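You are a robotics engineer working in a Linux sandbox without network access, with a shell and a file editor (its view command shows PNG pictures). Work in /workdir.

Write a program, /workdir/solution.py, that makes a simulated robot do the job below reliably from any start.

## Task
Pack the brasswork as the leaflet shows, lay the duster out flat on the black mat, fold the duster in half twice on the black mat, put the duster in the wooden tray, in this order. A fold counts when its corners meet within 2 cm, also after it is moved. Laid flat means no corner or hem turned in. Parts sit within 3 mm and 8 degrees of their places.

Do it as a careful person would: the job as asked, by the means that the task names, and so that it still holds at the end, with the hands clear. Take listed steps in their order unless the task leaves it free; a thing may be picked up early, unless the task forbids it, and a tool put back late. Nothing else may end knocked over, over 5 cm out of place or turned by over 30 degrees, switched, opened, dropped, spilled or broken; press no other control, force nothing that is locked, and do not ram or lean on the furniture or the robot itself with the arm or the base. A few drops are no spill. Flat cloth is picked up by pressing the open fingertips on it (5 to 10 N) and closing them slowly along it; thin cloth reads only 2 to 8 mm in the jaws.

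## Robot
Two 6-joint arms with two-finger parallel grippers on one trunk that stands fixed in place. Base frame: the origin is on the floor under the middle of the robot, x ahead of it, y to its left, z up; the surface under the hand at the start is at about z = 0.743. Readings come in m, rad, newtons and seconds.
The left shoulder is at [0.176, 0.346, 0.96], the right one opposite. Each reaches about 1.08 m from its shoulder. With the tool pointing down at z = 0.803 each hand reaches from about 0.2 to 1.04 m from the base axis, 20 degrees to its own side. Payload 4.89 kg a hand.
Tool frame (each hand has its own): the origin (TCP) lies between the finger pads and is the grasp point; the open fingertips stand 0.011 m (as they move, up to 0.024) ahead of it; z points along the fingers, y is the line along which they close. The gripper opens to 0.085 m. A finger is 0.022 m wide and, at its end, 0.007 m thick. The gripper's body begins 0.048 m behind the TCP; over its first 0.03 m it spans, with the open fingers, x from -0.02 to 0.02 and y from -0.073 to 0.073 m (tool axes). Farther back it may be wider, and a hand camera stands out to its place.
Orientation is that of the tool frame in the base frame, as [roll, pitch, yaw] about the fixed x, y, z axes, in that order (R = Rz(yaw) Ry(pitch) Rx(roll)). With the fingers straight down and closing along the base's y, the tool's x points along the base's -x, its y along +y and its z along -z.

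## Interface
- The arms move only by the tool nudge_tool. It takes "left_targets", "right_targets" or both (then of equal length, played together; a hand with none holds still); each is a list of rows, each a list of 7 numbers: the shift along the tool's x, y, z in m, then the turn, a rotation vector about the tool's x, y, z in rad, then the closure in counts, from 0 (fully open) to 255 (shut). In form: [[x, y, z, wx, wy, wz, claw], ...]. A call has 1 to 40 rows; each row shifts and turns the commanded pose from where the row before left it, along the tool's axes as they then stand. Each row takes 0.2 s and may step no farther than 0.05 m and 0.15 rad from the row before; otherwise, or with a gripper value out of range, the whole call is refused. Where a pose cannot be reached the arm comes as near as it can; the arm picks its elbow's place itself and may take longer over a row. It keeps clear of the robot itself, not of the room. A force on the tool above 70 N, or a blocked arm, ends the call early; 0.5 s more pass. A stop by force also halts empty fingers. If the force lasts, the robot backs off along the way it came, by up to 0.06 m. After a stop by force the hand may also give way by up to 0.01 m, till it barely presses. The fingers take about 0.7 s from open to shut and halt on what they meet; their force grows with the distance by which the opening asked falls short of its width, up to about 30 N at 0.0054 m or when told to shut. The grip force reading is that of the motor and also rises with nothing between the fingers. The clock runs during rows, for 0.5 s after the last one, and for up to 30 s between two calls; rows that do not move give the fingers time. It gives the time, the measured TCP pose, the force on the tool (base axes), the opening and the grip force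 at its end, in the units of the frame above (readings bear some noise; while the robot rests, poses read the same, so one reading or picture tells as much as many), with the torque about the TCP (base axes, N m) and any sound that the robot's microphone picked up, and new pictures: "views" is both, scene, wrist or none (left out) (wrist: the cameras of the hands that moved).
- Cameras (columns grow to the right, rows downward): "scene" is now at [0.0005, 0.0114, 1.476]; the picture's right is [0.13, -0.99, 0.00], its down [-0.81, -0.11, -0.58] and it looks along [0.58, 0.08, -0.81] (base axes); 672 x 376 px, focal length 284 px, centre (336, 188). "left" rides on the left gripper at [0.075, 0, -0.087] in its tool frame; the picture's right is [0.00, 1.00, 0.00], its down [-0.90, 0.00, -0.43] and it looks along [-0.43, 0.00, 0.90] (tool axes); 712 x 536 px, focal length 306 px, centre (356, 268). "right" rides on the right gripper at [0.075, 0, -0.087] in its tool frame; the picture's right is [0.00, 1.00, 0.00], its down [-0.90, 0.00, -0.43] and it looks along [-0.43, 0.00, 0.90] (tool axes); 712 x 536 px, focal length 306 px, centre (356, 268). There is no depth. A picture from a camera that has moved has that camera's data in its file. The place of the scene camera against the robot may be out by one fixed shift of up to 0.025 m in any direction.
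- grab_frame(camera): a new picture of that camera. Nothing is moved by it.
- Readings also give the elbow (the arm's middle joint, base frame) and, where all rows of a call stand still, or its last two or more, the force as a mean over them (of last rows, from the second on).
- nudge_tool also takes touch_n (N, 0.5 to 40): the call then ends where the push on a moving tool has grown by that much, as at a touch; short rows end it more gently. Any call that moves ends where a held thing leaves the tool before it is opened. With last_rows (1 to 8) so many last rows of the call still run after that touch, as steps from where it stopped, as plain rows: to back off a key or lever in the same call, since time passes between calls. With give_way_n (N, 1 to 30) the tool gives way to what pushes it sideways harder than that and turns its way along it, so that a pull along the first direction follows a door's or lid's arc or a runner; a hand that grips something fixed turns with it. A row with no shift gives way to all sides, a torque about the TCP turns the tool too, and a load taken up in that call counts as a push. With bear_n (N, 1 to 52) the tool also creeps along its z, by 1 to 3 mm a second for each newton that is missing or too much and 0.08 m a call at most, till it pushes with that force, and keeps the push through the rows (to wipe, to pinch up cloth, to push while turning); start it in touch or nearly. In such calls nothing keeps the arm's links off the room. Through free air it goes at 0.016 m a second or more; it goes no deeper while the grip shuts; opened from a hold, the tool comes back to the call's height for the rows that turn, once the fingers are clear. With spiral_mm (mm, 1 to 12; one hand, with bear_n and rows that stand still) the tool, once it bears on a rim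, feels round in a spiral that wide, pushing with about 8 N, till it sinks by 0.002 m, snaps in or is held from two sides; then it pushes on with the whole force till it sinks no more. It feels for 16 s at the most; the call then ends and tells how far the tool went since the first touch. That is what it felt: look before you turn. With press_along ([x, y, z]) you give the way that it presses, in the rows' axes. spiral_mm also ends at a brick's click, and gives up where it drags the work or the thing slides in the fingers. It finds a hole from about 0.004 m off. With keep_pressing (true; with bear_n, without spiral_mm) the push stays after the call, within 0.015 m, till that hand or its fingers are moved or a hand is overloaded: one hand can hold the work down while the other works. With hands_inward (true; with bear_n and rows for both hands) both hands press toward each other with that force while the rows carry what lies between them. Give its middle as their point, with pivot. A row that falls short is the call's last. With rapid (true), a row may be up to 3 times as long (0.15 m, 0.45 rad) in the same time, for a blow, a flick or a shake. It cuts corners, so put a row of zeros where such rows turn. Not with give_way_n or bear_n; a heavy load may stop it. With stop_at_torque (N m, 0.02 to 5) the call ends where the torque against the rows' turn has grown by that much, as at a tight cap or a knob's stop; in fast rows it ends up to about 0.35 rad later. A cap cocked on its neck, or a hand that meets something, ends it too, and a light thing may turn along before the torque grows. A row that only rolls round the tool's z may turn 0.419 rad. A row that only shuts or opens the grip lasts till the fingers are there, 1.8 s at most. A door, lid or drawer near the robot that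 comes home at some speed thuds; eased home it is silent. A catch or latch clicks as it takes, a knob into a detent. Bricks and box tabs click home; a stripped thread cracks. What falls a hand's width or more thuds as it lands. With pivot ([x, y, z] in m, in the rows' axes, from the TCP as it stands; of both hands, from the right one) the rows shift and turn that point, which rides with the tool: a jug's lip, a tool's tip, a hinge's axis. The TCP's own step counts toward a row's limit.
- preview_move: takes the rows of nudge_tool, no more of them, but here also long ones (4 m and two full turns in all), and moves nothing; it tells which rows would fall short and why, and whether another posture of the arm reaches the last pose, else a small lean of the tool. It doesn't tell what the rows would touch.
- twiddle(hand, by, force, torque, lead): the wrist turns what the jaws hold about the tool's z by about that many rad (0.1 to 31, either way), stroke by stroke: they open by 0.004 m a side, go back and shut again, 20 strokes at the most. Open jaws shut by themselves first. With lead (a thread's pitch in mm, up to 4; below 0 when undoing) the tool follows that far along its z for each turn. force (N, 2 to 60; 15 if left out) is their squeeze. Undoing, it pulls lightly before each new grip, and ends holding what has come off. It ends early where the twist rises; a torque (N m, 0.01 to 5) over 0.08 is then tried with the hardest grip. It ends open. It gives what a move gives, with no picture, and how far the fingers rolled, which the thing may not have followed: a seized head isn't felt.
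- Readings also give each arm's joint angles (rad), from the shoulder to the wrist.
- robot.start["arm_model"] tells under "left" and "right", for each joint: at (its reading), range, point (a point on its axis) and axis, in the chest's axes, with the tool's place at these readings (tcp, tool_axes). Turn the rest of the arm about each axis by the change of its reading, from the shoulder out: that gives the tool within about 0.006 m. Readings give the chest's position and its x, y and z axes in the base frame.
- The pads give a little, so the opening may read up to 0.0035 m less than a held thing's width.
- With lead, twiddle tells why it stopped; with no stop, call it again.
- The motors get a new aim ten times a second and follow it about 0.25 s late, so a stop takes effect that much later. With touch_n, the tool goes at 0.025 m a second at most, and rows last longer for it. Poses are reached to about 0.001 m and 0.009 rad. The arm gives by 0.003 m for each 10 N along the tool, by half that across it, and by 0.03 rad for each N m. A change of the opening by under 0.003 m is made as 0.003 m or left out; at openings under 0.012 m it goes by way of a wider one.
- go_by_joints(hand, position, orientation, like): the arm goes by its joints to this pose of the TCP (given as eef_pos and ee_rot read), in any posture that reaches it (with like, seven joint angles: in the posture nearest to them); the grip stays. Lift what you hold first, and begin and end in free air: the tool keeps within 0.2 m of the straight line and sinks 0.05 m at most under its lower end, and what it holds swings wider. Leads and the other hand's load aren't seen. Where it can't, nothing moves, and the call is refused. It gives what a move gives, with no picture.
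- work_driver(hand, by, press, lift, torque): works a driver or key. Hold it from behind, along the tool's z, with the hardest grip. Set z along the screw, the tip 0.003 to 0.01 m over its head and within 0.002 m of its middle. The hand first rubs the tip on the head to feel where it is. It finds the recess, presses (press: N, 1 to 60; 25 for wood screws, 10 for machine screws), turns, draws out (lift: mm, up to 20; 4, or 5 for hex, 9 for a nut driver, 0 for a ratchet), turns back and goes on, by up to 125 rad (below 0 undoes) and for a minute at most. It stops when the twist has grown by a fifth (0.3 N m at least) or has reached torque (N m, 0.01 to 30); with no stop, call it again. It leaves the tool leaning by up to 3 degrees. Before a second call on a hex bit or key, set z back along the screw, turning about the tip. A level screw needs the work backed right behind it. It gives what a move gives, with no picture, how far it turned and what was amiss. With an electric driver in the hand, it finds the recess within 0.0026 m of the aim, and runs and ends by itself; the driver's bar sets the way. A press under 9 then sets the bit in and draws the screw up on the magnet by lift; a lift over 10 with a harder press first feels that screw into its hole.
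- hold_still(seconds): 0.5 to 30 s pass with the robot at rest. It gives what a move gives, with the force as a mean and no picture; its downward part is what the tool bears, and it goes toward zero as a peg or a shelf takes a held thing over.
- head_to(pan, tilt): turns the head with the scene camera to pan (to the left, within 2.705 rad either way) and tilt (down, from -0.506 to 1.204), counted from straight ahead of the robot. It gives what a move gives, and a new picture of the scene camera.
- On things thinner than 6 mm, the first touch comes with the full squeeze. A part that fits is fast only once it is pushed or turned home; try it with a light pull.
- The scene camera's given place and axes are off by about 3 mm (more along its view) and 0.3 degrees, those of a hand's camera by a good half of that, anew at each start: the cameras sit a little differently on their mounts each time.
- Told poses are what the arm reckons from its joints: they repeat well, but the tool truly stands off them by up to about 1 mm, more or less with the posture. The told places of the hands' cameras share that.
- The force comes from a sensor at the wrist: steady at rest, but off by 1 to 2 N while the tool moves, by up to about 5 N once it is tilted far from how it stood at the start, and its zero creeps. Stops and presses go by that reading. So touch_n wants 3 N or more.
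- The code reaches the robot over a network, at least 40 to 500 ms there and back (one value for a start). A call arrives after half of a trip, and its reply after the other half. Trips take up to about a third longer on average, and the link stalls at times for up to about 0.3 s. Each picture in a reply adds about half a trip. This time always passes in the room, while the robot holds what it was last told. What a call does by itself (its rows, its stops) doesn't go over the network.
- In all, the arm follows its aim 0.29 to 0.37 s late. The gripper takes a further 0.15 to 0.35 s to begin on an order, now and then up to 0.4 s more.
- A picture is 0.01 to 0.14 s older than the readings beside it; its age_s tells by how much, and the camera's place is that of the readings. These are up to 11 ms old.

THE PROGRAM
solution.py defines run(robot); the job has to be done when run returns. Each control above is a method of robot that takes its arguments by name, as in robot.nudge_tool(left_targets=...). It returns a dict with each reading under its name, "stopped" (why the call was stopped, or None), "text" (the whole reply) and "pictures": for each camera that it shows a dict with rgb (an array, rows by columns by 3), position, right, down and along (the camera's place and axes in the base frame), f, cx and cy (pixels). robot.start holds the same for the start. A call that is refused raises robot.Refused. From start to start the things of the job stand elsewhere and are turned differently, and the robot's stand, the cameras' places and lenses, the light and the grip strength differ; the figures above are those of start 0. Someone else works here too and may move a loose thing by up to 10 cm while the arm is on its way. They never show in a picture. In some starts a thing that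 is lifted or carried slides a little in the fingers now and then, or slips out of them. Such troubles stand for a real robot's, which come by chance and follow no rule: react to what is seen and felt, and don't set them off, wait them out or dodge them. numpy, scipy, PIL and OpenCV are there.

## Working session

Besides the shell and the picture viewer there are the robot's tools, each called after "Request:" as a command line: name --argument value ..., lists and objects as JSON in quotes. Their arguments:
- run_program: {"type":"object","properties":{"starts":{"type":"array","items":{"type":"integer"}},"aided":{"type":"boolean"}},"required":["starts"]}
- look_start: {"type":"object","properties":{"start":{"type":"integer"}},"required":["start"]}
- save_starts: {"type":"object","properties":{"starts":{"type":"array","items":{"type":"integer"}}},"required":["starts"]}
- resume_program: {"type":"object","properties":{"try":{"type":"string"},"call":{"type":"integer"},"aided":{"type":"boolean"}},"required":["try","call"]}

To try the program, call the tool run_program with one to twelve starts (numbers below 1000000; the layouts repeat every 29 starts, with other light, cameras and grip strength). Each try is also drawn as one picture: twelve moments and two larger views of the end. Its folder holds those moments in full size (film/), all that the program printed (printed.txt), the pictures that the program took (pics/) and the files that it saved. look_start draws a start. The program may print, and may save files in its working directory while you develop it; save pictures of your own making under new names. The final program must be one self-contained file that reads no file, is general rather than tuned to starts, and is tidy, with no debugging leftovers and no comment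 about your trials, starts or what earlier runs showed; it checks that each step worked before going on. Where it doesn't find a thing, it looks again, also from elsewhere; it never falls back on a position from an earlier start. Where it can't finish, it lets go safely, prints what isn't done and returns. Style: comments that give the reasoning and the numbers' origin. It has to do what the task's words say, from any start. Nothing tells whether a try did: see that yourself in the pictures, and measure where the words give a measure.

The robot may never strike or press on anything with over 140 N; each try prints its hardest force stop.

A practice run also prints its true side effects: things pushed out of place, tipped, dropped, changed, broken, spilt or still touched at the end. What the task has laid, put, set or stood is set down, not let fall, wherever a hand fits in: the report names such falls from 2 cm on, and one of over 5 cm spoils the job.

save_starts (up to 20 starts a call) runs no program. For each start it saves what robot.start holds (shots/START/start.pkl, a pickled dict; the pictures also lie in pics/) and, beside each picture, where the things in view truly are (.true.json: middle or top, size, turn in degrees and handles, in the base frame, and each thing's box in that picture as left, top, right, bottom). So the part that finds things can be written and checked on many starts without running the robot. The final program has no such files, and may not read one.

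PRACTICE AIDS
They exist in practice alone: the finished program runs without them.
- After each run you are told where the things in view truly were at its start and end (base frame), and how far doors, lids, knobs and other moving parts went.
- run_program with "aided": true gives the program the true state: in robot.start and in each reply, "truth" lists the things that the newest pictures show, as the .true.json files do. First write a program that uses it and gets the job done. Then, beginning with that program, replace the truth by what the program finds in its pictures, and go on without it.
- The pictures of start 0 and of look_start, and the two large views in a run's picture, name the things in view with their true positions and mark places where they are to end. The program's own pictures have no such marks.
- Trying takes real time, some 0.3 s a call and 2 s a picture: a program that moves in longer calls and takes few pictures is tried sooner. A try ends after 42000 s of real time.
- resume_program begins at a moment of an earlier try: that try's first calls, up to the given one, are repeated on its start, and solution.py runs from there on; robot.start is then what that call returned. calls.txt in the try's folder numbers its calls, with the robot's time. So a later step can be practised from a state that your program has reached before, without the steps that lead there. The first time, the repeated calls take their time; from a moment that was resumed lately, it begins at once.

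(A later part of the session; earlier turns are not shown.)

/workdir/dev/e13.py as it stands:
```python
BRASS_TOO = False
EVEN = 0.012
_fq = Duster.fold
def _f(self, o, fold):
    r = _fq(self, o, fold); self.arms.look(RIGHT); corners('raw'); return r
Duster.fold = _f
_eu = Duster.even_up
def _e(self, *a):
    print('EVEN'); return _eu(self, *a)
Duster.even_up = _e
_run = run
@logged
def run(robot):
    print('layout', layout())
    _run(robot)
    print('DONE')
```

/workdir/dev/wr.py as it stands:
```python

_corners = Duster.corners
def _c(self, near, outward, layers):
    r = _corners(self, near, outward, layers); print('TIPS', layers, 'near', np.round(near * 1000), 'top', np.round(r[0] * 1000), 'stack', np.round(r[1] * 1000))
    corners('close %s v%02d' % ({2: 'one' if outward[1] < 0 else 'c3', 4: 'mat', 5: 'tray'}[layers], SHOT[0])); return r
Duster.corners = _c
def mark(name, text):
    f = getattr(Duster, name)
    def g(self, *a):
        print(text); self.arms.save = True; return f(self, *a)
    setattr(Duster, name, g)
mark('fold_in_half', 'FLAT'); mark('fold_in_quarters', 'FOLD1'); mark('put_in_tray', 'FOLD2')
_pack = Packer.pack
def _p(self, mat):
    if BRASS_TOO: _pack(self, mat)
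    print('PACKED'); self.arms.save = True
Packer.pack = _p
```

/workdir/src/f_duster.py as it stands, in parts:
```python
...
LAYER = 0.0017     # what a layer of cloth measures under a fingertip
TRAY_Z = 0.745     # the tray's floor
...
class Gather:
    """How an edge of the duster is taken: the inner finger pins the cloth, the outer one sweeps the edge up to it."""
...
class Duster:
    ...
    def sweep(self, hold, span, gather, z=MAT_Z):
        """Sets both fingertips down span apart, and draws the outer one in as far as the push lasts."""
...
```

```bash
cd /workdir && diff /tmp/src_031/f_duster.py src/f_duster.py; cat dev/seq.py dev/f2.py dev/bal.py dev/bal2.py dev/endc.py
```

```text
7a8,9
> TRAY_Z = 0.745     # the tray's floor
> EVEN = 0.018       # corners that look closer than this in the tray are left alone
16,18c18,20
<     """How an edge of the duster is taken."""
<     layers: int
<     tab: float    # from the edge to the finger that pins the cloth
---
>     """How an edge of the duster is taken: the inner finger pins the cloth, the outer one sweeps the edge up to it."""
>     tab: float    # from the edge to the pin: the pad's length, and more for the bulge of a fold
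>     drop: float   # the outer finger stands lower by about the pressed cloth's thickness, so that both bear
20c22,23
<     eased: float  # the opening from which the push is eased
---
>     eased: float  # the opening from which the push is eased; more layers jam sooner, a round edge doesn't
>     lead: float   # the pin first draws the top layer in this far, which bares the lower one's edge
23,25c26,28
< # The tab is the pad's length, and more for the bulge of a fold. More layers jam at a wider opening;
< # the thick edge is round and can't get under a finger.
< SINGLE, DOUBLE, THICK = Gather(1, 0.035, 12, 0.013), Gather(2, 0.043, 12, 0.023), Gather(4, 0.065, 14, 0.0)
---
> SINGLE = Gather(tab=0.035, drop=0.0015, force=12, eased=0.013, lead=0.0)
> DOUBLE = Gather(tab=0.043, drop=0.001, force=12, eased=0.023, lead=0.005)
> THICK = Gather(tab=0.065, drop=0.0036, force=14, eased=0.0, lead=0.0)
33a37
>     deeper: tuple   # where the first fold stands high, the edge looks this much farther out than it is
36a41
>     low: float      # the fingertips end at this height, just clear of the layers under them
43,46c48,51
< HALF = Fold(SINGLE, ((FAR_RIGHT, NEAR_RIGHT), (FAR_LEFT, NEAR_LEFT)), along=(0.07, 0.07), short=(0.008, 0.001),
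<             pitch=(0.0, 0.0), arc=0.085, gap=0.035, stagger=0.007)
< QUARTER = Fold(DOUBLE, ((NEAR_RIGHT, NEAR_LEFT), (FAR_RIGHT, FAR_LEFT)), along=(0.06, 0.025), short=(0.003, 0.003),
<                pitch=(0.32, -0.26), arc=0.11, gap=0.045, stagger=0.0)
---
> HALF = Fold(SINGLE, ((FAR_RIGHT, NEAR_RIGHT), (FAR_LEFT, NEAR_LEFT)), along=(0.07, 0.07), deeper=(0.0, 0.0),
>             short=(0.008, 0.001), pitch=(0.0, 0.0), arc=0.085, low=0.01, gap=0.035, stagger=0.007)
> QUARTER = Fold(DOUBLE, ((NEAR_RIGHT, NEAR_LEFT), (FAR_RIGHT, FAR_LEFT)), along=(0.06, 0.025), deeper=(0.0, 0.005),
>                short=(-0.002, -0.002), pitch=(0.32, -0.26), arc=0.11, low=0.014, gap=0.045, stagger=0.0)
51c56
<     """A hand's hold on an edge: one finger pins the cloth, and the other sweeps the edge up to it."""
---
>     """Where a hand holds an edge."""
65a71,74
>     def astride(self, gap, drop, z=MAT_Z):
>         """The tool's pose with the outer finger at height z, and the inner one on its pin, higher by drop."""
>         return self.pose(at(self.pin, z + drop), gap, -min(drop / (gap + 0.007), 0.25))
> 
173,175c182,184
<     def slide(self, tracks, layers=1, force=PRESS_N, step=0.02):
<         """Presses each hand's fingertips on the cloth and draws them along {hand: points}.
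<         Returns False if the arms can't get there."""
---
>     def slide(self, tracks, layers=1, force=PRESS_N, step=0.02, skim=False):
>         """Presses each hand's fingertips on the cloth and draws them along {hand: points}. With skim they
>         only brush over it, and press at the end. Returns False if the arms can't get there."""
188a198,199
>         landing = {hand: [(position + 0.002 * UP, None) for position, _ in own] + own[-1:] if skim else own[:1]
>                    for hand, own in poses.items()}
190c201
<         if not (arms.move(over) or arms.move({hand: own[:1] for hand, own in poses.items()}, step=0.002)):
---
>         if not (arms.move(over) or arms.move(landing, step=step if skim else 0.002)):
192,194c203,206
<             arms.send({hand: [STILL + [arms.claw[hand]]] * 3 for hand in poses}, **bear)
<             arms.move({hand: [(at(position, arms.position(hand)[2]), None) for position, _ in own[1:]]
<                        for hand, own in poses.items()}, step=step, **bear)
---
>             arms.send({hand: [STILL + [arms.claw[hand]]] * (4 if skim else 3) for hand in poses}, **bear)
>             if not skim:
>                 arms.move({hand: [(at(position, arms.position(hand)[2]), None) for position, _ in own[1:]]
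>                            for hand, own in poses.items()}, step=step, **bear)
313,318c325,348
<     def load_share(self, hold):
<         """Where the hand bears on the cloth: -1 on its outer finger alone, 1 on its inner one."""
<         force, torque = (np.array(self.arms.state[hold.hand + name]) for name in ("_contact_force", "_wrist_torque"))
<         inward, gap = at(hold.inward, 0), self.arms.gap(hold.hand)
<         moment = torque @ np.cross(UP, inward) + tip_length(gap) * force @ inward
<         return -moment / max(force[2], 3) / (gap / 2 + 0.003)
---
>     def bear(self, hold, gaps, gather):
>         """Presses the fingertips down and takes the outer one through these openings; False if it jams."""
>         arms, hand = self.arms, hold.hand
>         steps = [(arms.position(hand), arms.rotation(hand))] + [hold.astride(gap, gather.drop) for gap in gaps]
>         rows = [[*r0.inv().apply((p1 - p0) * [1, 1, 0]), *(r0.inv() * r1).as_rotvec().clip(-0.08, 0.08), closure(gap)]
>                 for (p0, r0), (p1, r1), gap in zip(steps, steps[1:], gaps)]
>         arms.claw[hand] = closure(gaps[-1])
>         stopped = arms.send({hand: rows}, bear_n=gather.force, press_along=arms.downward(hand))
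>         return "force" not in (stopped or "") and arms.gap(hand) < gaps[-1] + 0.014
> 
>     def sweep(self, hold, span, gather, z=MAT_Z):
>         """Sets both fingertips down span apart, and draws the outer one in as far as the push lasts."""
>         arms, hand, end = self.arms, hold.hand, gather.eased
>         first = replace(hold, pin=hold.pin - gather.lead * hold.inward)
>         position, rotation = first.astride(span, gather.drop, z)
>         arms.claw[hand] = closure(span)
>         way_in = [(at(position, OVER_Z), rotation), (position + 0.02 * UP, None), (position + 0.002 * UP, None)]
>         if arms.move({hand: way_in}) or not (self.bear(first, [span] * 7, gather)
>                                              and self.bear(hold, [span] * 3, gather)):
>             return False
>         # In short calls: the tips swing forward as they shut, and the push is set anew with each call.
>         gaps = np.linspace(span, end, int(np.ceil((span - end) / (0.0045 if end else 0.0053))) + 1)[1:]
>         parts = np.array_split(gaps, int(np.ceil(len(gaps) / (6 if end else 7))))
>         return all(self.bear(hold, part, gather) for part in parts)
325,351c355
<         span = gather.tab + np.clip(room - 0.004, 0.003, 0.009)
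< 
<         def pose(gap, drop):  # the outer finger stands lower by the cloth's thickness, to catch every layer
<             return hold.pose(at(hold.pin, MAT_Z + drop), gap, -min(drop / (gap + 0.007), 0.25))
< 
<         def bear(gaps, drop):
<             steps = [(arms.position(hand), arms.rotation(hand))] + [pose(gap, drop) for gap in gaps]
<             rows = [[*r0.inv().apply((p1 - p0) * [1, 1, 0]), *(r0.inv() * r1).as_rotvec().clip(-0.08, 0.08),
<                      closure(gap)] for (p0, r0), (p1, r1), gap in zip(steps, steps[1:], gaps)]
<             arms.claw[hand] = closure(gaps[-1])
<             stopped = arms.send({hand: rows}, bear_n=gather.force, press_along=arms.downward(hand))
<             return "force" not in (stopped or "") and arms.gap(hand) < gaps[-1] + 0.014  # else a finger has jammed
<         drop = gather.layers * LAYER
<         position, rotation = pose(span, drop)
<         arms.claw[hand] = closure(span)
<         way_in = [(at(position, OVER_Z), rotation), (position + 0.02 * UP, None), (position + 0.002 * UP, None)]
<         if arms.move({hand: way_in}) or not bear([span] * 7, drop):
<             return False
<         for change in (0.001, 0.001, 0.0007, 0.0005):
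<             share = self.load_share(hold)
<             if abs(share) < 0.4:
<                 break
<             drop += change * np.sign(share)
<             bear([span] * 3, drop)
<         # In short calls: the tips swing forward as they shut, and the push is set anew with each call.
<         gaps = np.linspace(span, eased, int(np.ceil((span - eased) / (0.0045 if eased else 0.0053))) + 1)[1:]
<         if not all(bear(part, drop) for part in np.array_split(gaps, int(np.ceil(len(gaps) / (6 if eased else 7))))):
---
>         if not self.sweep(hold, gather.tab + np.clip(room - 0.004, 0.003, 0.009), gather):
403c407
<         arms, tab, layers = self.arms, fold.gather.tab, fold.gather.layers
---
>         arms, tab, low = self.arms, fold.gather.tab, fold.low
409c413
<             holds.append(Hold(hand, edge + tab * inward, inward, fold.pitch[k]))
---
>             holds.append(Hold(hand, edge + (tab + fold.deeper[k]) * inward, inward, fold.pitch[k]))
414,416c418,427
<         for count, hold in enumerate(holds):
<             if not self.take(hold, fold.gather):
<                 self.put_back(holds[:count + 1])
---
>         if not self.take(holds[0], fold.gather):
>             self.put_back(holds[:1])
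>             return False
>         if not self.take(holds[1], fold.gather):
>             # What is put back lies rumpled. So the first hand keeps its hold while this one tries farther in.
>             self.put_back(holds[1:])
>             holds[1].pin += 0.008 * inward
>             ends[1] -= 0.008 * inward
>             if not self.take(holds[1], replace(fold.gather, tab=tab + 0.004, drop=fold.gather.drop + 0.0007)):
>                 self.put_back(holds)
418d428
<         low = 0.006 + 0.004 * layers  # the fingertips end just clear of the layers under them
444c454
<     def drag(self, spot, way, layers):
---
>     def drag(self, spot, way, layers, skim=False):
447c457,458
<         return any(self.slide({hand: [spot, spot + way]}, layers, force=4, step=0.005) for hand in hands)
---
>         return any(self.slide({hand: [spot, spot + way]}, layers, PRESS_N if skim else 4, 0.005, skim)
>                    for hand in hands)
472c483
<         for index, expected in ((NEAR_LEFT, 0.001), (NEAR_RIGHT, -0.005)):
---
>         for index, expected, stagger in ((NEAR_LEFT, 0.002, 0.004), (NEAR_RIGHT, -0.005, HALF.stagger)):
477c488
<                 lacking = max(HALF.stagger - (top - under) @ left, 0) * (index == NEAR_RIGHT)
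---
>                 lacking = max(stagger - (top - under) @ left, 0)
496,506c507,509
<         top, stack = self.corners(under, outward, 4)
<         for trim in range(3):
<             # The second layer lies inside the fold and so stands out. It follows the top one for about
<             # 0.6 of the way, and is to end no more than 7 mm past the lowest.
<             way = under + 0.004 * forward - top
<             way -= left * np.clip(0.6 * way @ left + (stack - under) @ left - 0.007, 0, max(way @ left, 0))
<             if np.abs([way @ forward, way @ left]).max() < 0.007:
<                 if trim:
<                     break
<                 way += left * max(0.005 - way @ left, 0)  # one stroke in any case: it lays the curled hem flat
<             self.drag(top - 0.04 * outward - (0.09 if way @ left < -0.005 else 0) * left, way, 4)
---
>         for along in (0.06, 0.022):  # the jaws leave a curl in the top layer's hem
>             self.drag(under + along * forward - 0.055 * left, 0.037 * left, 4, skim=True)
>         for trims_left in (3, 2, 1, 0):
507a511,518
>             # Carrying will draw the top layer back by about 8 mm, so it may stand out a little. The second
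>             # layer lies inside the fold, follows it for three quarters of the way and is to end within 10 mm.
>             short, lacking = (top - under) @ forward - 0.004, 0.001 - (top - under) @ left
>             lacking = min(lacking, max(0.010 - (stack - under) @ left, 0) / 0.75) * (not -0.008 < lacking < 0)
>             if (abs(short) < 0.007 and abs(lacking) < 0.005) or not trims_left:
>                 break
>             way = lacking * left - 0.7 * short * forward
>             self.drag(top - 0.035 * outward - (0.09 if lacking < 0 else 0) * left, way + 0.002 * unit(way), 4)
531c542,557
<         self.judge("in the tray", *self.corners(outline.corners[NEAR_LEFT], outward, 5))
---
>         for trims_left in (2, 1, 0):
>             top, stack = self.corners(outline.corners[NEAR_LEFT], outward, 5)
>             if np.linalg.norm(stack - top) < EVEN or not trims_left:
>                 break
>             self.even_up(top, stack, outline.yaw)
>         self.judge("in the tray", top, stack)
> 
>     def even_up(self, top, stack, yaw):
>         """The tray's wood doesn't hold the lowest layer as the mat does. So one finger pins the layers
>         that stand out, and the other draws the top one up to it."""
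>         forward, left = toward(yaw), toward(yaw + np.pi / 2)
>         way = toward(yaw + np.clip(wrap(bearing(stack - top) - yaw - np.pi / 2), 0, 0.8) + np.pi / 2)
>         stroke = np.clip((stack - top) @ way - 0.006, 0.005, 0.03)
>         hold = Hold(RIGHT, stack + 0.02 * forward - 0.008 * left, way, 0.0)
>         self.sweep(hold, 0.022 + stroke, Gather(0.0, -0.0006, 10, 0.022, 0.0), TRAY_Z + 4 * LAYER)
>         self.lift([RIGHT])
import sys,re,numpy as np
g=lambda l:np.array([eval(x) for x in re.findall(r'\[[-\d,]+\]',l)]).astype(float)
f=lambda v:'('+','.join('%d'%round(x) for x in v)+')'
for D in sys.argv[1:]:
    L=open(D+'/log.txt').read().split('\n'); stage=0; out=[]; tips=None
    for l in L:
        if l.startswith('FLAT'): stage=1
        if l.startswith('FOLD1'): stage=2; out.append('\n   F2:')
        if l.startswith('FOLD2'): stage=3; out.append('\n   TRAY:')
        if 'STOP' in l and 'force' in l: out.append('FORCE')
        if not stage: continue
        if l.startswith('TIPS'): tips=[np.array([float(x) for x in m.split()]) for m in re.findall(r'\[(.*?)\]',l)]
        if l.startswith('SLIDE'):
            P=np.array([eval(x) for x in re.findall(r'\[[-\d., ]+\]',l)]); out.append(('skim' if 'True' in l else 'drag'+f((P[1]-P[0])*1000)))
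        if l.startswith('EVEN'): out.append('EVEN')
        if l.startswith(('FOLD False','TAKE False','Stopped')): out.append(l[:60])
        if l.startswith('DUSTER') and ('close' in l or 'raw' in l):
            C=g(l)
            if stage==1:
                if 'raw' in l: out.append('raw c3'+f(C[3]-C[0])+'c2'+f(C[2]-C[1]))
                elif 'c3' in l: out.append('c3'+f(C[3]-C[0])+'s'+f(tips[1]-tips[0]))
                else: out.append('c2'+f(C[2]-C[1])+'s'+f(tips[1]-tips[0]))
            else:
                out.append(''.join(f((C[k]-C[0])[:3 if k==1 else 2]) for k in (1,2,3))+'=%d'%round(np.linalg.norm(C[:,None]-C[None],axis=2).max())+('' if 'raw' in l else ' s'+(f(tips[1]-tips[0])+f(tips[2]-tips[0]) if stage==2 else f(tips[1]-C[0,:2])+f(tips[2]-C[0,:2]))))
    print(D[-3:],' '.join(out))
import sys,re,glob,numpy as np
g=lambda l:np.array([eval(x) for x in re.findall(r'\[[-\d,]+\]',l)]).astype(float)
f=lambda v:'('+','.join('%d'%round(x) for x in v)+')'
for D in sys.argv[1:]:
    try: L=open(D+'/log.txt').read().split('\n')
    except: continue
    if 'FOLD1' not in L: continue
    k=L.index('FOLD1'); pre=[l for l in L[:k] if l.startswith('DUSTER')]; B=g(pre[-1]) if pre else None
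    out=[]; j=k; seg=[]
    for j in range(k,len(L)):
        l=L[j]
        if 'nudge' in l: seg.append(l)
        if l.startswith('TAKE'):
            bear=[s for s in seg if 'bear_n' in s]
            F=lambda s:eval(re.search(r'F(\[.*?\])',s).group(1)); gap=lambda s:float(re.search(r'gap ([\d.]+)',s).group(1))*1000
            if len(bear)<2: out.append('short'); seg=[]; continue
            still=[s for s in bear if gap(s)>45]
            out.append('%s n%d fy%+d/%+d g%.1f fz%d'%('R' if ' R[' in seg[-1] else 'L',len(still),F(bear[-2])[1],F(bear[-1])[1],gap(seg[-1]),F(seg[-1])[2])); seg=[]
        if l.startswith('FOLD '): break
    post=[x for x in L[j:] if x.startswith('DUSTER') and 'note' not in x]
    C=g(post[0]) if post else None
    print(D[5:8],D[-3:],'st',f((B[2]-B[1])[:2]) if B is not None else '', ' | '.join(out), L[j][5:10], ''.join(f((C[k]-C[0])[:2]) for k in (1,2)) if C is not None else '')
import sys,re,numpy as np
for D in sys.argv[1:]:
    L=open(D+'/log.txt').read().split('\n')
    if 'FOLD1' not in L: continue
    k=L.index('FOLD1'); seg=[]
    for l in L[k:]:
        if 'nudge' in l: seg.append(l)
        if l.startswith('TAKE'):
            o=[]
            for s in seg:
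                if 'bear_n' not in s: continue
                pa=eval(re.search(r"'press_along': (\[.*?\])",s).group(1)); p=[float(x) for x in re.search(r'[LR]\[\d+\] \[(.*?)\]',s).group(1).split()]; F=eval(re.search(r'F(\[.*?\])',s).group(1)); gap=float(re.search(r'gap ([\d.]+)',s).group(1))*1000
                o.append('%3d z%.1f f%+d%s'%(abs(pa[1])*1000,p[2]*1000-760,F[1],'' if gap>45 else '*'))
            s=seg[-1]; p=[float(x) for x in re.search(r'[LR]\[\d+\] \[(.*?)\]',s).group(1).split()]
            print(D[-3:],'R' if ' R[' in s else 'L',' |'.join(o),' END z%.1f'%(p[2]*1000-760),re.search(r'F\[.*?\]',s).group(0),s[s.index('gap'):][:10]); seg=[]
        if l.startswith('FOLD '): break
import sys,re,numpy as np
which=sys.argv[1]
for D in sys.argv[2:]:
    L=open(D+'/log.txt').read().split('\n')
    if 'FOLD2' not in L: continue
    k=L.index(which); seg=[]; row=[]
    for l in L[k:]:
        if 'nudge' in l: seg.append(l)
        if l.startswith('TAKE'):
            o=[]
            for s in seg:
                if 'bear_n' not in s: continue
                pa=eval(re.search(r"'press_along': (\[.*?\])",s).group(1)); F=eval(re.search(r'F(\[.*?\])',s).group(1)); gap=float(re.search(r'gap ([\d.]+)',s).group(1))*1000
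                n=int(re.search(r'[LR]\[(\d+)\]',s).group(1))
                o.append('%d/%d:%+d'%(abs(pa[1])*1000,gap,F[0 if which=='FLAT' else 1]))
            s=seg[-1]
            row.append(('R' if ' R[' in s else 'L')+' '+' '.join(o)+' >'+s[s.index('gap')+7:][:3]); seg=[]
        if l.startswith(('FOLD ','STOW')): break
    print(D[-3:],'   '.join(row))
import numpy as np,sys
D={232:[[0.356,-0.249,0.746],[0.369,-0.261,0.755],[0.366,-0.248,0.75],[0.366,-0.245,0.748]],
233:[[0.477,-0.25,0.746],[0.479,-0.26,0.756],[0.475,-0.248,0.751],[0.482,-0.256,0.748]],
234:[[0.418,-0.371,0.746],[0.419,-0.382,0.756],[0.418,-0.369,0.751],[0.423,-0.373,0.748]],
235:[[0.466,-0.369,0.746],[0.473,-0.388,0.762],[0.47,-0.366,0.753],[0.466,-0.385,0.748]],
236:[[0.38,-0.222,0.746],[0.386,-0.237,0.755],[0.384,-0.222,0.751],[0.384,-0.22,0.748]],
237:[[0.493,-0.225,0.746],[0.498,-0.235,0.757],[0.492,-0.224,0.751],[0.495,-0.23,0.748]],
238:[[0.388,-0.261,0.746],[0.38,-0.283,0.756],[0.385,-0.268,0.75],[0.386,-0.277,0.748]],
239:[[0.473,-0.321,0.746],[0.477,-0.319,0.758],[0.476,-0.31,0.749],[0.482,-0.318,0.748]],
240:[[0.424,-0.337,0.746],[0.427,-0.35,0.756],[0.424,-0.336,0.75],[0.427,-0.344,0.748]],
241:[[0.32,-0.243,0.746],[0.315,-0.254,0.758],[0.309,-0.243,0.747],[0.328,-0.25,0.748]],
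242:[[0.417,-0.363,0.746],[0.433,-0.37,0.756],[0.422,-0.362,0.752],[0.426,-0.36,0.748]],
243:[[0.464,-0.299,0.746],[0.467,-0.301,0.757],[0.462,-0.29,0.749],[0.466,-0.298,0.747]]}
for k,C in D.items():
    C=np.array(C)*1000; d=np.linalg.norm(C[:,None]-C[None],axis=2); d2=np.linalg.norm((C[:,None]-C[None])[...,:2],axis=2)
    print(k,(C[1:]-C[0]).round().astype(int).tolist(),'3D max %.1f'%d.max(),'2D max %.1f'%d2.max(),' pairs3D 03 %.0f 12 %.0f 01 %.0f 23 %.0f'%(d[0,3],d[1,2],d[0,1],d[2,3]))
```

```bash
cd /workdir && python - <<'E'
p='src/f_duster.py'; s=open(p).read()
s=s.replace("""THICK = Gather(tab=0.065, drop=0.0036, force=14, eased=0.0, lead=0.0)
""","""THICK = Gather(tab=0.065, drop=0.0036, force=14, eased=0.0, lead=0.0)
TOP_LAYER = Gather(tab=0.0, drop=-0.0016, force=10, eased=0.022, lead=0.0)  # the outer finger stands on one layer more
""")
s=s.replace("self.sweep(hold, 0.022 + stroke, Gather(0.0, -0.0006, 10, 0.022, 0.0), TRAY_Z + 4 * LAYER)","self.sweep(hold, TOP_LAYER.eased + stroke, TOP_LAYER, TRAY_Z + 4 * LAYER)")
open(p,'w').write(s)
E
awk 'length>120{print FILENAME": "FNR}' src/*.py; sed -i 's/^EVEN = 0.012$//' dev/e13.py; dev/build.sh dev/cl.py dev/wr.py dev/e13.py && python dev/mock.py 3; sed -n 305,325p src/f_duster.py; grep -n "even_up" -A14 runs/034_*/solution.py | sed -n 1,50p | cut -c1-190
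```

```text
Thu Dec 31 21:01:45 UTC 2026
DONE
t=358.6

    def lay_flat(self, xy):
        # To the right of the mat's middle, the duster and the hands keep away from the leaflet.
        goal = self.mat.foot[:2] + [-0.006, -0.04]
        repairs = 0
        for _ in range(12):
            outline = self.see(xy, 0.25)
            xy = outline.centre
            # Beyond the far edge a finger has to find room on the mat.
            room = -beyond(self.mat, MAT_HALF, outline.corners[[FAR_LEFT, FAR_RIGHT]]).max()
            if beyond(self.mat, MAT_HALF, outline.points).max() > 0.003 or abs(goal - xy)[1] > 0.03 or room < 0.011:
                xy = self.tow(outline, *self.next_leg(outline, goal))
            elif self.flat(outline):
                return outline
            else:
                self.smooth(outline, inward=repairs == 1)
                repairs += 1
        raise Trouble("the duster would not lie flat on the mat")

    # Taking it by an edge

runs/034_start244/solution.py:1665:            self.even_up(top, stack, outline.yaw)
runs/034_start244/solution.py-1666-        self.judge("in the tray", top, stack)
runs/034_start244/solution.py-1667-
runs/034_start244/solution.py:1668:    def even_up(self, top, stack, yaw):
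runs/034_start244/solution.py-1669-        """The tray's wood doesn't hold the lowest layer as the mat does. So one finger pins the layers
runs/034_start244/solution.py-1670-        that stand out, and the other draws the top one up to it."""
runs/034_start244/solution.py-1671-        forward, left = toward(yaw), toward(yaw + np.pi / 2)
runs/034_start244/solution.py-1672-        way = toward(yaw + np.clip(wrap(bearing(stack - top) - yaw - np.pi / 2), 0, 0.8) + np.pi / 2)
runs/034_start244/solution.py-1673-        stroke = np.clip((stack - top) @ way - 0.006, 0.005, 0.03)
runs/034_start244/solution.py-1674-        hold = Hold(RIGHT, stack + 0.02 * forward - 0.008 * left, way, 0.0)
runs/034_start244/solution.py-1675-        self.sweep(hold, 0.022 + stroke, 0.022, -LAYER, 10, TRAY_Z + 4 * LAYER)
runs/034_start244/solution.py-1676-        self.lift([RIGHT])
runs/034_start244/solution.py-1677-
runs/034_start244/solution.py-1678-    def stow(self, outline):
runs/034_start244/solution.py-1679-        """Draws the folded duster by its thick edge over the rim and lays it in the middle of the tray."""
runs/034_start244/solution.py-1680-        arms = self.arms
runs/034_start244/solution.py-1681-        middle = outline.corners[[NEAR_RIGHT, FAR_RIGHT]].mean(0)
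runs/034_start244/solution.py-1682-        inward = unit(outline.centre - middle)
--
runs/034_start244/solution.py:1877:_eu = Duster.even_up
runs/034_start244/solution.py-1878-def _e(self, *a):
runs/034_start244/solution.py-1879-    print('EVEN'); return _eu(self, *a)
runs/034_start244/solution.py:1880:Duster.even_up = _e
runs/034_start244/solution.py-1881-_run = run
runs/034_start244/solution.py-1882-@logged
runs/034_start244/solution.py-1883-def run(robot):
runs/034_start244/solution.py-1884-    print('layout', layout())
runs/034_start244/solution.py-1885-    _run(robot)
runs/034_start244/solution.py-1886-    print('DONE')
--
runs/034_start245/solution.py:1665:            self.even_up(top, stack, outline.yaw)
runs/034_start245/solution.py-1666-        self.judge("in the tray", top, stack)
runs/034_start245/solution.py-1667-
runs/034_start245/solution.py:1668:    def even_up(self, top, stack, yaw):
runs/034_start245/solution.py-1669-        """The tray's wood doesn't hold the lowest layer as the mat does. So one finger pins the layers
runs/034_start245/solution.py-1670-        that stand out, and the other draws the top one up to it."""
runs/034_start245/solution.py-1671-        forward, left = toward(yaw), toward(yaw + np.pi / 2)
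runs/034_start245/solution.py-1672-        way = toward(yaw + np.clip(wrap(bearing(stack - top) - yaw - np.pi / 2), 0, 0.8) + np.pi / 2)
runs/034_start245/solution.py-1673-        stroke = np.clip((stack - top) @ way - 0.006, 0.005, 0.03)
runs/034_start245/solution.py-1674-        hold = Hold(RIGHT, stack + 0.02 * forward - 0.008 * left, way, 0.0)
runs/034_start245/solution.py-1675-        self.sweep(hold, 0.022 + stroke, 0.022, -LAYER, 10, TRAY_Z + 4 * LAYER)
runs/034_start245/solution.py-1676-        self.lift([RIGHT])
runs/034_start245/solution.py-1677-
runs/034_start245/solution.py-1678-    def stow(self, outline):
runs/034_start245/solution.py-1679-        """Draws the folded duster by its thick edge over the rim and lays it in the middle of the tray."""
runs/034_start245/solution.py-1680-        arms = self.arms
runs/034_start245/solution.py-1681-        middle = outline.corners[[NEAR_RIGHT, FAR_RIGHT]].mean(0)
runs/034_start245/solution.py-1682-        inward = unit(outline.centre - middle)
--
runs/034_start245/solution.py:1877:_eu = Duster.even_up
```

Request:
run_program --starts '[256,257,258,259,260,261,262,263,264,265,266,267]' --aided true

```text
start 256: the program ran to its end; ended at 347 s after 198 calls; force stops 0; side effects: none; picture: runs/035_start256/film.png
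truly, at the start (base frame, m): engine lamp middle [0.504, 0.612, 0.773], turned -156.0 degrees; safety valve middle [0.596, 0.399, 0.769], turned 42.0 degrees; engine lamp middle [0.59, 0.606, 0.773], turned 119.0 degrees; grease cup middle [0.505, 0.375, 0.758], turned 171.0 degrees; whistle middle [0.586, 0.491, 0.777], turned 38.0 degrees; grease cup middle [0.512, 0.431, 0.758], turned 180.0 degrees; duster middle [0.9, -0.373, 0.743], its own corners [[0.725, -0.16, 0.744], [0.698, -0.531, 0.767], [1.064, -0.581, 0.741], [1.101, -0.201, 0.741]], 100% lying open; black mat top [0.685, 0.05, 0.743], turned 90.0 degrees; brass tray top [0.608, -0.398, 0.745], turned -86.0 degrees; wooden tray middle [0.608, -0.398, 0.754], turned -86.0 degrees
truly, at the end (base frame, m): safety valve middle [0.596, 0.399, 0.769], turned 42.0 degrees; engine lamp middle [0.59, 0.606, 0.773], turned 119.0 degrees; duster middle [0.607, -0.405, 0.751], its own corners [[0.507, -0.324, 0.746], [0.507, -0.333, 0.755], [0.504, -0.322, 0.749], [0.513, -0.329, 0.748]], 26% lying open; brass tray top [0.608, -0.398, 0.745], turned -86.0 degrees; carrying block middle [0.72, 0.445, 0.752], turned -90.0 degrees; wooden tray middle [0.608, -0.398, 0.754], turned -86.0 degrees; leaflet middle [1.023, 0.473, 0.873], turned -85.0 degrees

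start 257: the program ran to its end; ended at 361 s after 206 calls; force stops 0; side effects: none; picture: runs/035_start257/film.png
truly, at the start (base frame, m): engine lamp middle [0.45, 0.543, 0.773], turned 119.0 degrees; safety valve middle [0.439, 0.321, 0.769], turned 89.0 degrees; engine lamp middle [0.661, 0.562, 0.773], turned -16.0 degrees; grease cup middle [0.525, 0.352, 0.758], turned 97.0 degrees; whistle middle [0.437, 0.41, 0.777], turned -171.0 degrees; grease cup middle [0.385, 0.432, 0.758], turned -72.0 degrees; duster middle [0.804, -0.409, 0.743], its own corners [[0.596, -0.236, 0.744], [0.625, -0.604, 0.747], [1.001, -0.585, 0.741], [0.971, -0.205, 0.741]], 100% lying open; black mat top [0.585, 0.0, 0.743], turned 90.0 degrees; brass tray top [0.511, -0.436, 0.745], turned -93.0 degrees; carrying block middle [0.62, 0.395, 0.752], turned -90.0 degrees; leaflet middle [0.936, 0.324, 0.873], turned -85.0 degrees; wooden tray middle [0.511, -0.436, 0.754], turned -93.0 degrees
truly, at the end (base frame, m): engine lamp middle [0.661, 0.562, 0.773], turned -16.0 degrees; grease cup middle [0.525, 0.352, 0.758], turned 97.0 degrees; duster middle [0.506, -0.435, 0.751], its own corners [[0.414, -0.348, 0.746], [0.42, -0.352, 0.755], [0.411, -0.342, 0.749], [0.414, -0.348, 0.748]], 27% lying open; brass tray top [0.511, -0.436, 0.745], turned -93.0 degrees; carrying block middle [0.62, 0.395, 0.752], turned -90.0 degrees; wooden tray middle [0.511, -0.436, 0.754], turned -93.0 degrees; leaflet middle [0.936, 0.324, 0.873], turned -85.0 degrees

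start 258: the program ran to its end; ended at 336 s after 189 calls; force stops 0; side effects: none; picture: runs/035_start258/film.png
truly, at the start (base frame, m): engine lamp middle [0.348, 0.652, 0.773], turned 162.0 degrees; safety valve middle [0.332, 0.441, 0.769], turned -143.0 degrees; engine lamp middle [0.339, 0.513, 0.773], turned 178.0 degrees; grease cup middle [0.525, 0.661, 0.758], turned 102.0 degrees; whistle middle [0.319, 0.578, 0.777], turned 64.0 degrees; grease cup middle [0.401, 0.485, 0.758], turned -1.0 degrees; duster middle [0.722, -0.365, 0.742], its own corners [[0.482, -0.262, 0.746], [0.615, -0.583, 0.703], [0.965, -0.469, 0.741], [0.818, -0.118, 0.741]], 100% lying open; black mat top [0.485, 0.1, 0.743], turned 90.0 degrees; brass tray top [0.42, -0.32, 0.745], turned -90.0 degrees; carrying block middle [0.52, 0.495, 0.752], turned -90.0 degrees; leaflet middle [0.79, 0.488, 0.873], turned -76.0 degrees; wooden tray middle [0.42, -0.32, 0.754], turned -90.0 degrees
truly, at the end (base frame, m): grease cup middle [0.525, 0.661, 0.758], turned 102.0 degrees; grease cup middle [0.401, 0.485, 0.758], turned -1.0 degrees; duster middle [0.413, -0.316, 0.75], its own corners [[0.326, -0.216, 0.746], [0.329, -0.228, 0.757], [0.328, -0.218, 0.749], [0.34, -0.215, 0.748]], 26% lying open; brass tray top [0.42, -0.32, 0.745], turned -90.0 degrees; carrying block middle [0.52, 0.495, 0.752], turned -90.0 degrees; wooden tray middle [0.42, -0.32, 0.754], turned -90.0 degrees; leaflet middle [0.79, 0.488, 0.873], turned -76.0 degrees

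start 259: the program ran to its end; ended at 349 s after 176 calls; force stops 0; side effects: none; picture: runs/035_start259/film.png
truly, at the start (base frame, m): engine lamp middle [0.462, 0.644, 0.773], turned 111.0 degrees; safety valve middle [0.467, 0.509, 0.769], turned 66.0 degrees; engine lamp middle [0.619, 0.658, 0.773], turned -165.0 degrees; grease cup middle [0.578, 0.435, 0.758], turned -7.0 degrees; whistle middle [0.531, 0.562, 0.777], turned 104.0 degrees; grease cup middle [0.516, 0.42, 0.758], turned -84.0 degrees; duster middle [0.86, -0.312, 0.742], its own corners [[0.637, -0.159, 0.745], [0.7, -0.524, 0.741], [1.074, -0.469, 0.741], [1.01, -0.093, 0.741]], 100% lying open; black mat top [0.635, 0.1, 0.743], turned 90.0 degrees; brass tray top [0.551, -0.354, 0.745], turned -89.0 degrees; carrying block middle [0.67, 0.495, 0.752], turned -90.0 degrees; wooden tray middle [0.551, -0.354, 0.754], turned -89.0 degrees; leaflet middle [0.958, 0.477, 0.873], turned -75.0 degrees
truly, at the end (base frame, m): engine lamp middle [0.619, 0.658, 0.773], turned -165.0 degrees; grease cup middle [0.578, 0.435, 0.758], turned -7.0 degrees; duster middle [0.548, -0.369, 0.751], its own corners [[0.451, -0.289, 0.746], [0.451, -0.293, 0.759], [0.446, -0.284, 0.75], [0.455, -0.288, 0.748]], 26% lying open; brass tray top [0.551, -0.354, 0.745], turned -89.0 degrees; carrying block middle [0.67, 0.495, 0.752], turned -90.0 degrees; wooden tray middle [0.551, -0.354, 0.754], turned -89.0 degrees; leaflet middle [0.958, 0.477, 0.873], turned -75.0 degrees

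start 260: the program ran to its end; ended at 322 s after 192 calls; force stops 0; side effects: none; picture: runs/035_start260/film.png
truly, at the start (base frame, m): engine lamp middle [0.383, 0.481, 0.773], turned 29.0 degrees; safety valve middle [0.509, 0.411, 0.769], turned -151.0 degrees; engine lamp middle [0.46, 0.559, 0.773], turned 92.0 degrees; grease cup middle [0.421, 0.352, 0.758], turned -20.0 degrees; whistle middle [0.523, 0.509, 0.777], turned -10.0 degrees; grease cup middle [0.446, 0.423, 0.758], turned -33.0 degrees; duster middle [0.82, -0.419, 0.742], its own corners [[0.708, -0.167, 0.744], [0.583, -0.516, 0.769], [0.923, -0.641, 0.702], [1.059, -0.307, 0.741]], 100% lying open; black mat top [0.585, 0.05, 0.743], turned 90.0 degrees; brass tray top [0.519, -0.387, 0.745], turned -92.0 degrees; carrying block middle [0.62, 0.445, 0.752], turned -90.0 degrees; leaflet middle [0.924, 0.412, 0.873], turned -87.0 degrees; wooden tray middle [0.519, -0.387, 0.754], turned -92.0 degrees
truly, at the end (base frame, m): safety valve middle [0.509, 0.411, 0.769], turned -151.0 degrees; whistle middle [0.523, 0.509, 0.777], turned -10.0 degrees; duster middle [0.517, -0.385, 0.752], its own corners [[0.431, -0.294, 0.746], [0.436, -0.296, 0.755], [0.428, -0.286, 0.75], [0.434, -0.292, 0.747]], 26% lying open; brass tray top [0.519, -0.387, 0.745], turned -92.0 degrees; carrying block middle [0.62, 0.445, 0.752], turned -90.0 degrees; wooden tray middle [0.519, -0.387, 0.754], turned -92.0 degrees; leaflet middle [0.924, 0.412, 0.873], turned -87.0 degrees

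start 261: the program ran to its end; ended at 299 s after 187 calls; force stops 0; side effects: none; picture: runs/035_start261/film.png
truly, at the start (base frame, m): engine lamp middle [0.451, 0.706, 0.773], turned -23.0 degrees; safety valve middle [0.416, 0.572, 0.769], turned -5.0 degrees; engine lamp middle [0.548, 0.661, 0.773], turned 61.0 degrees; grease cup middle [0.426, 0.429, 0.758], turned -166.0 degrees; whistle middle [0.419, 0.487, 0.777], turned -14.0 degrees; grease cup middle [0.464, 0.628, 0.758], turned 4.0 degrees; duster middle [0.765, -0.352, 0.742], its own corners [[0.629, -0.112, 0.744], [0.537, -0.466, 0.755], [0.891, -0.583, 0.737], [0.992, -0.216, 0.741]], 100% lying open; black mat top [0.535, 0.1, 0.743], turned 90.0 degrees; brass tray top [0.456, -0.332, 0.745], turned -86.0 degrees; carrying block middle [0.57, 0.495, 0.752], turned -90.0 degrees; wooden tray middle [0.456, -0.332, 0.754], turned -86.0 degrees
truly, at the end (base frame, m): engine lamp middle [0.451, 0.706, 0.773], turned -23.0 degrees; engine lamp middle [0.548, 0.661, 0.773], turned 61.0 degrees; grease cup middle [0.464, 0.628, 0.758], turned 4.0 degrees; duster middle [0.454, -0.339, 0.751], its own corners [[0.367, -0.246, 0.746], [0.37, -0.252, 0.754], [0.363, -0.242, 0.749], [0.372, -0.247, 0.748]], 26% lying open; brass tray top [0.456, -0.332, 0.745], turned -86.0 degrees; carrying block middle [0.57, 0.495, 0.752], turned -90.0 degrees; wooden tray middle [0.456, -0.332, 0.754], turned -86.0 degrees; leaflet middle [0.862, 0.519, 0.873], turned -81.0 degrees

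start 262: the program ran to its end; ended at 342 s after 186 calls; force stops 0; side effects: none; picture: runs/035_start262/film.png
truly, at the start (base frame, m): engine lamp middle [0.48, 0.574, 0.773], turned -112.0 degrees; safety valve middle [0.471, 0.48, 0.769], turned -158.0 degrees; engine lamp middle [0.632, 0.635, 0.773], turned 27.0 degrees; grease cup middle [0.566, 0.459, 0.758], turned 110.0 degrees; whistle middle [0.549, 0.4, 0.777], turned 80.0 degrees; grease cup middle [0.528, 0.702, 0.758], turned -57.0 degrees; duster middle [0.857, -0.336, 0.744], its own corners [[0.682, -0.125, 0.745], [0.653, -0.485, 0.746], [1.02, -0.545, 0.741], [1.059, -0.165, 0.741]], 100% lying open; black mat top [0.635, 0.1, 0.743], turned 90.0 degrees; brass tray top [0.57, -0.339, 0.745], turned -90.0 degrees; wooden tray middle [0.57, -0.339, 0.754], turned -90.0 degrees; carrying block middle [0.67, 0.495, 0.752], turned -90.0 degrees
truly, at the end (base frame, m): engine lamp middle [0.632, 0.635, 0.773], turned 27.0 degrees; grease cup middle [0.566, 0.459, 0.758], turned 110.0 degrees; whistle middle [0.549, 0.4, 0.777], turned 80.0 degrees; duster middle [0.564, -0.334, 0.751], its own corners [[0.477, -0.247, 0.746], [0.478, -0.239, 0.748], [0.474, -0.238, 0.746], [0.49, -0.243, 0.748]], 27% lying open; brass tray top [0.57, -0.338, 0.745], turned -90.0 degrees; carrying block middle [0.67, 0.495, 0.752], turned -90.0 degrees; wooden tray middle [0.57, -0.338, 0.754], turned -90.0 degrees; leaflet middle [0.989, 0.447, 0.873], turned -93.0 degrees

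start 263: the program ran to its end; ended at 364 s after 189 calls; force stops 0; side effects: none; picture: runs/035_start263/film.png
truly, at the start (base frame, m): engine lamp middle [0.463, 0.373, 0.773], turned 7.0 degrees; safety valve middle [0.609, 0.577, 0.769], turned 143.0 degrees; engine lamp middle [0.435, 0.439, 0.773], turned 40.0 degrees; grease cup middle [0.364, 0.313, 0.758], turned -40.0 degrees; whistle middle [0.529, 0.459, 0.777], turned -87.0 degrees; grease cup middle [0.396, 0.367, 0.758], turned 4.0 degrees; duster middle [0.822, -0.454, 0.742], its own corners [[0.67, -0.223, 0.744], [0.603, -0.588, 0.762], [0.964, -0.677, 0.74], [1.04, -0.303, 0.741]], 100% lying open; black mat top [0.585, 0.0, 0.743], turned 90.0 degrees; brass tray top [0.518, -0.453, 0.745], turned -87.0 degrees; carrying block middle [0.62, 0.395, 0.752], turned -90.0 degrees; wooden tray middle [0.518, -0.453, 0.754], turned -87.0 degrees; leaflet middle [0.933, 0.425, 0.873], turned -88.0 degrees
truly, at the end (base frame, m): safety valve middle [0.609, 0.577, 0.769], turned 143.0 degrees; whistle middle [0.529, 0.459, 0.777], turned -87.0 degrees; duster middle [0.516, -0.447, 0.751], its own corners [[0.427, -0.36, 0.746], [0.433, -0.366, 0.75], [0.429, -0.36, 0.748], [0.432, -0.358, 0.747]], 25% lying open; brass tray top [0.518, -0.453, 0.745], turned -87.0 degrees; carrying block middle [0.62, 0.395, 0.752], turned -90.0 degrees; wooden tray middle [0.518, -0.453, 0.754], turned -87.0 degrees; leaflet middle [0.933, 0.425, 0.873], turned -88.0 degrees

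start 264: the program ran to its end; ended at 317 s after 198 calls; force stops 0; side effects: none; picture: runs/035_start264/film.png
truly, at the start (base frame, m): engine lamp middle [0.457, 0.478, 0.773], turned 55.0 degrees; safety valve middle [0.526, 0.327, 0.769], turned -65.0 degrees; engine lamp middle [0.563, 0.391, 0.773], turned -72.0 degrees; grease cup middle [0.466, 0.363, 0.758], turned 162.0 degrees; whistle middle [0.647, 0.521, 0.777], turned 7.0 degrees; grease cup middle [0.553, 0.446, 0.758], turned 82.0 degrees; duster middle [0.901, -0.423, 0.741], its own corners [[0.705, -0.227, 0.744], [0.709, -0.61, 0.741], [1.088, -0.612, 0.741], [1.084, -0.23, 0.741]], 100% lying open; black mat top [0.635, 0.0, 0.743], turned 90.0 degrees; brass tray top [0.559, -0.461, 0.745], turned -85.0 degrees; wooden tray middle [0.559, -0.461, 0.754], turned -85.0 degrees; carrying block middle [0.67, 0.395, 0.752], turned -90.0 degrees
truly, at the end (base frame, m): engine lamp middle [0.563, 0.391, 0.773], turned -72.0 degrees; whistle middle [0.647, 0.521, 0.777], turned 7.0 degrees; grease cup middle [0.553, 0.446, 0.758], turned 82.0 degrees; duster middle [0.558, -0.471, 0.75], its own corners [[0.465, -0.382, 0.746], [0.462, -0.394, 0.754], [0.461, -0.384, 0.749], [0.474, -0.379, 0.748]], 26% lying open; brass tray top [0.559, -0.461, 0.745], turned -85.0 degrees; carrying block middle [0.67, 0.395, 0.752], turned -90.0 degrees; wooden tray middle [0.559, -0.461, 0.754], turned -85.0 degrees; leaflet middle [0.975, 0.382, 0.873], turned -90.0 degrees

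start 265: the program ran to its end; ended at 374 s after 226 calls; force stops 0; side effects: none; picture: runs/035_start265/film.png
truly, at the start (base frame, m): engine lamp middle [0.419, 0.571, 0.773], turned 125.0 degrees; safety valve middle [0.44, 0.414, 0.769], turned 178.0 degrees; engine lamp middle [0.485, 0.655, 0.773], turned -94.0 degrees; grease cup middle [0.354, 0.447, 0.758], turned -2.0 degrees; whistle middle [0.37, 0.663, 0.777], turned 171.0 degrees; grease cup middle [0.46, 0.498, 0.758], turned 38.0 degrees; duster middle [0.732, -0.321, 0.745], its own corners [[0.533, -0.141, 0.744], [0.544, -0.498, 0.741], [0.921, -0.507, 0.741], [0.911, -0.125, 0.741]], 100% lying open; black mat top [0.535, 0.1, 0.743], turned 90.0 degrees; brass tray top [0.47, -0.32, 0.745], turned -90.0 degrees; wooden tray middle [0.47, -0.32, 0.754], turned -90.0 degrees; carrying block middle [0.57, 0.495, 0.752], turned -90.0 degrees
truly, at the end (base frame, m): safety valve middle [0.44, 0.414, 0.769], turned 178.0 degrees; engine lamp middle [0.485, 0.655, 0.773], turned -94.0 degrees; grease cup middle [0.46, 0.498, 0.758], turned 38.0 degrees; duster middle [0.449, -0.29, 0.752], its own corners [[0.375, -0.209, 0.746], [0.39, -0.204, 0.777], [0.366, -0.206, 0.746], [0.387, -0.215, 0.747]], 25% lying open; brass tray top [0.47, -0.319, 0.745], turned -90.0 degrees; carrying block middle [0.57, 0.495, 0.752], turned -90.0 degrees; wooden tray middle [0.47, -0.319, 0.754], turned -90.0 degrees; leaflet middle [0.889, 0.449, 0.873], turned -87.0 degrees

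start 266: the program ran to its end; ended at 384 s after 197 calls; force stops 0; side effects: none; picture: runs/035_start266/film.png
truly, at the start (base frame, m): engine lamp middle [0.476, 0.605, 0.773], turned 166.0 degrees; safety valve middle [0.485, 0.67, 0.769], turned 98.0 degrees; engine lamp middle [0.546, 0.454, 0.773], turned -94.0 degrees; grease cup middle [0.519, 0.519, 0.758], turned 114.0 degrees; whistle middle [0.541, 0.563, 0.777], turned 88.0 degrees; grease cup middle [0.465, 0.459, 0.758], turned 141.0 degrees; duster middle [0.833, -0.337, 0.745], its own corners [[0.63, -0.171, 0.744], [0.649, -0.521, 0.741], [1.027, -0.516, 0.741], [1.006, -0.137, 0.741]], 100% lying open; black mat top [0.635, 0.1, 0.743], turned 90.0 degrees; brass tray top [0.57, -0.32, 0.745], turned -90.0 degrees; carrying block middle [0.67, 0.495, 0.752], turned -90.0 degrees; wooden tray middle [0.57, -0.32, 0.754], turned -90.0 degrees; leaflet middle [0.95, 0.435, 0.873], turned -77.0 degrees
truly, at the end (base frame, m): engine lamp middle [0.546, 0.454, 0.773], turned -94.0 degrees; duster middle [0.549, -0.294, 0.751], its own corners [[0.469, -0.212, 0.746], [0.461, -0.214, 0.768], [0.462, -0.203, 0.747], [0.468, -0.213, 0.747]], 26% lying open; brass tray top [0.57, -0.32, 0.745], turned -90.0 degrees; carrying block middle [0.67, 0.495, 0.752], turned -90.0 degrees; wooden tray middle [0.57, -0.32, 0.754], turned -90.0 degrees; leaflet middle [0.95, 0.435, 0.873], turned -77.0 degrees

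start 267: the program ran to its end; ended at 414 s after 198 calls; force stops 0; side effects: none; picture: runs/035_start267/film.png
truly, at the start (base frame, m): engine lamp middle [0.362, 0.587, 0.773], turned -53.0 degrees; safety valve middle [0.429, 0.679, 0.769], turned 62.0 degrees; engine lamp middle [0.459, 0.452, 0.773], turned -114.0 degrees; grease cup middle [0.396, 0.433, 0.758], turned -38.0 degrees; whistle middle [0.612, 0.66, 0.777], turned -85.0 degrees; grease cup middle [0.362, 0.488, 0.758], turned -110.0 degrees; duster middle [0.749, -0.333, 0.744], its own corners [[0.542, -0.159, 0.744], [0.572, -0.518, 0.751], [0.946, -0.509, 0.741], [0.915, -0.128, 0.741]], 99% lying open; black mat top [0.535, 0.1, 0.743], turned 90.0 degrees; brass tray top [0.473, -0.367, 0.745], turned -91.0 degrees; wooden tray middle [0.473, -0.367, 0.754], turned -91.0 degrees
truly, at the end (base frame, m): engine lamp middle [0.459, 0.452, 0.773], turned -114.0 degrees; whistle middle [0.612, 0.66, 0.777], turned -85.0 degrees; duster middle [0.466, -0.356, 0.751], its own corners [[0.386, -0.255, 0.746], [0.387, -0.262, 0.767], [0.396, -0.247, 0.747], [0.39, -0.264, 0.748]], 26% lying open; brass tray top [0.473, -0.367, 0.745], turned -91.0 degrees; carrying block middle [0.57, 0.495, 0.752], turned -90.0 degrees; wooden tray middle [0.473, -0.367, 0.754], turned -91.0 degrees; leaflet middle [0.885, 0.465, 0.873], turned -92.0 degrees
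```

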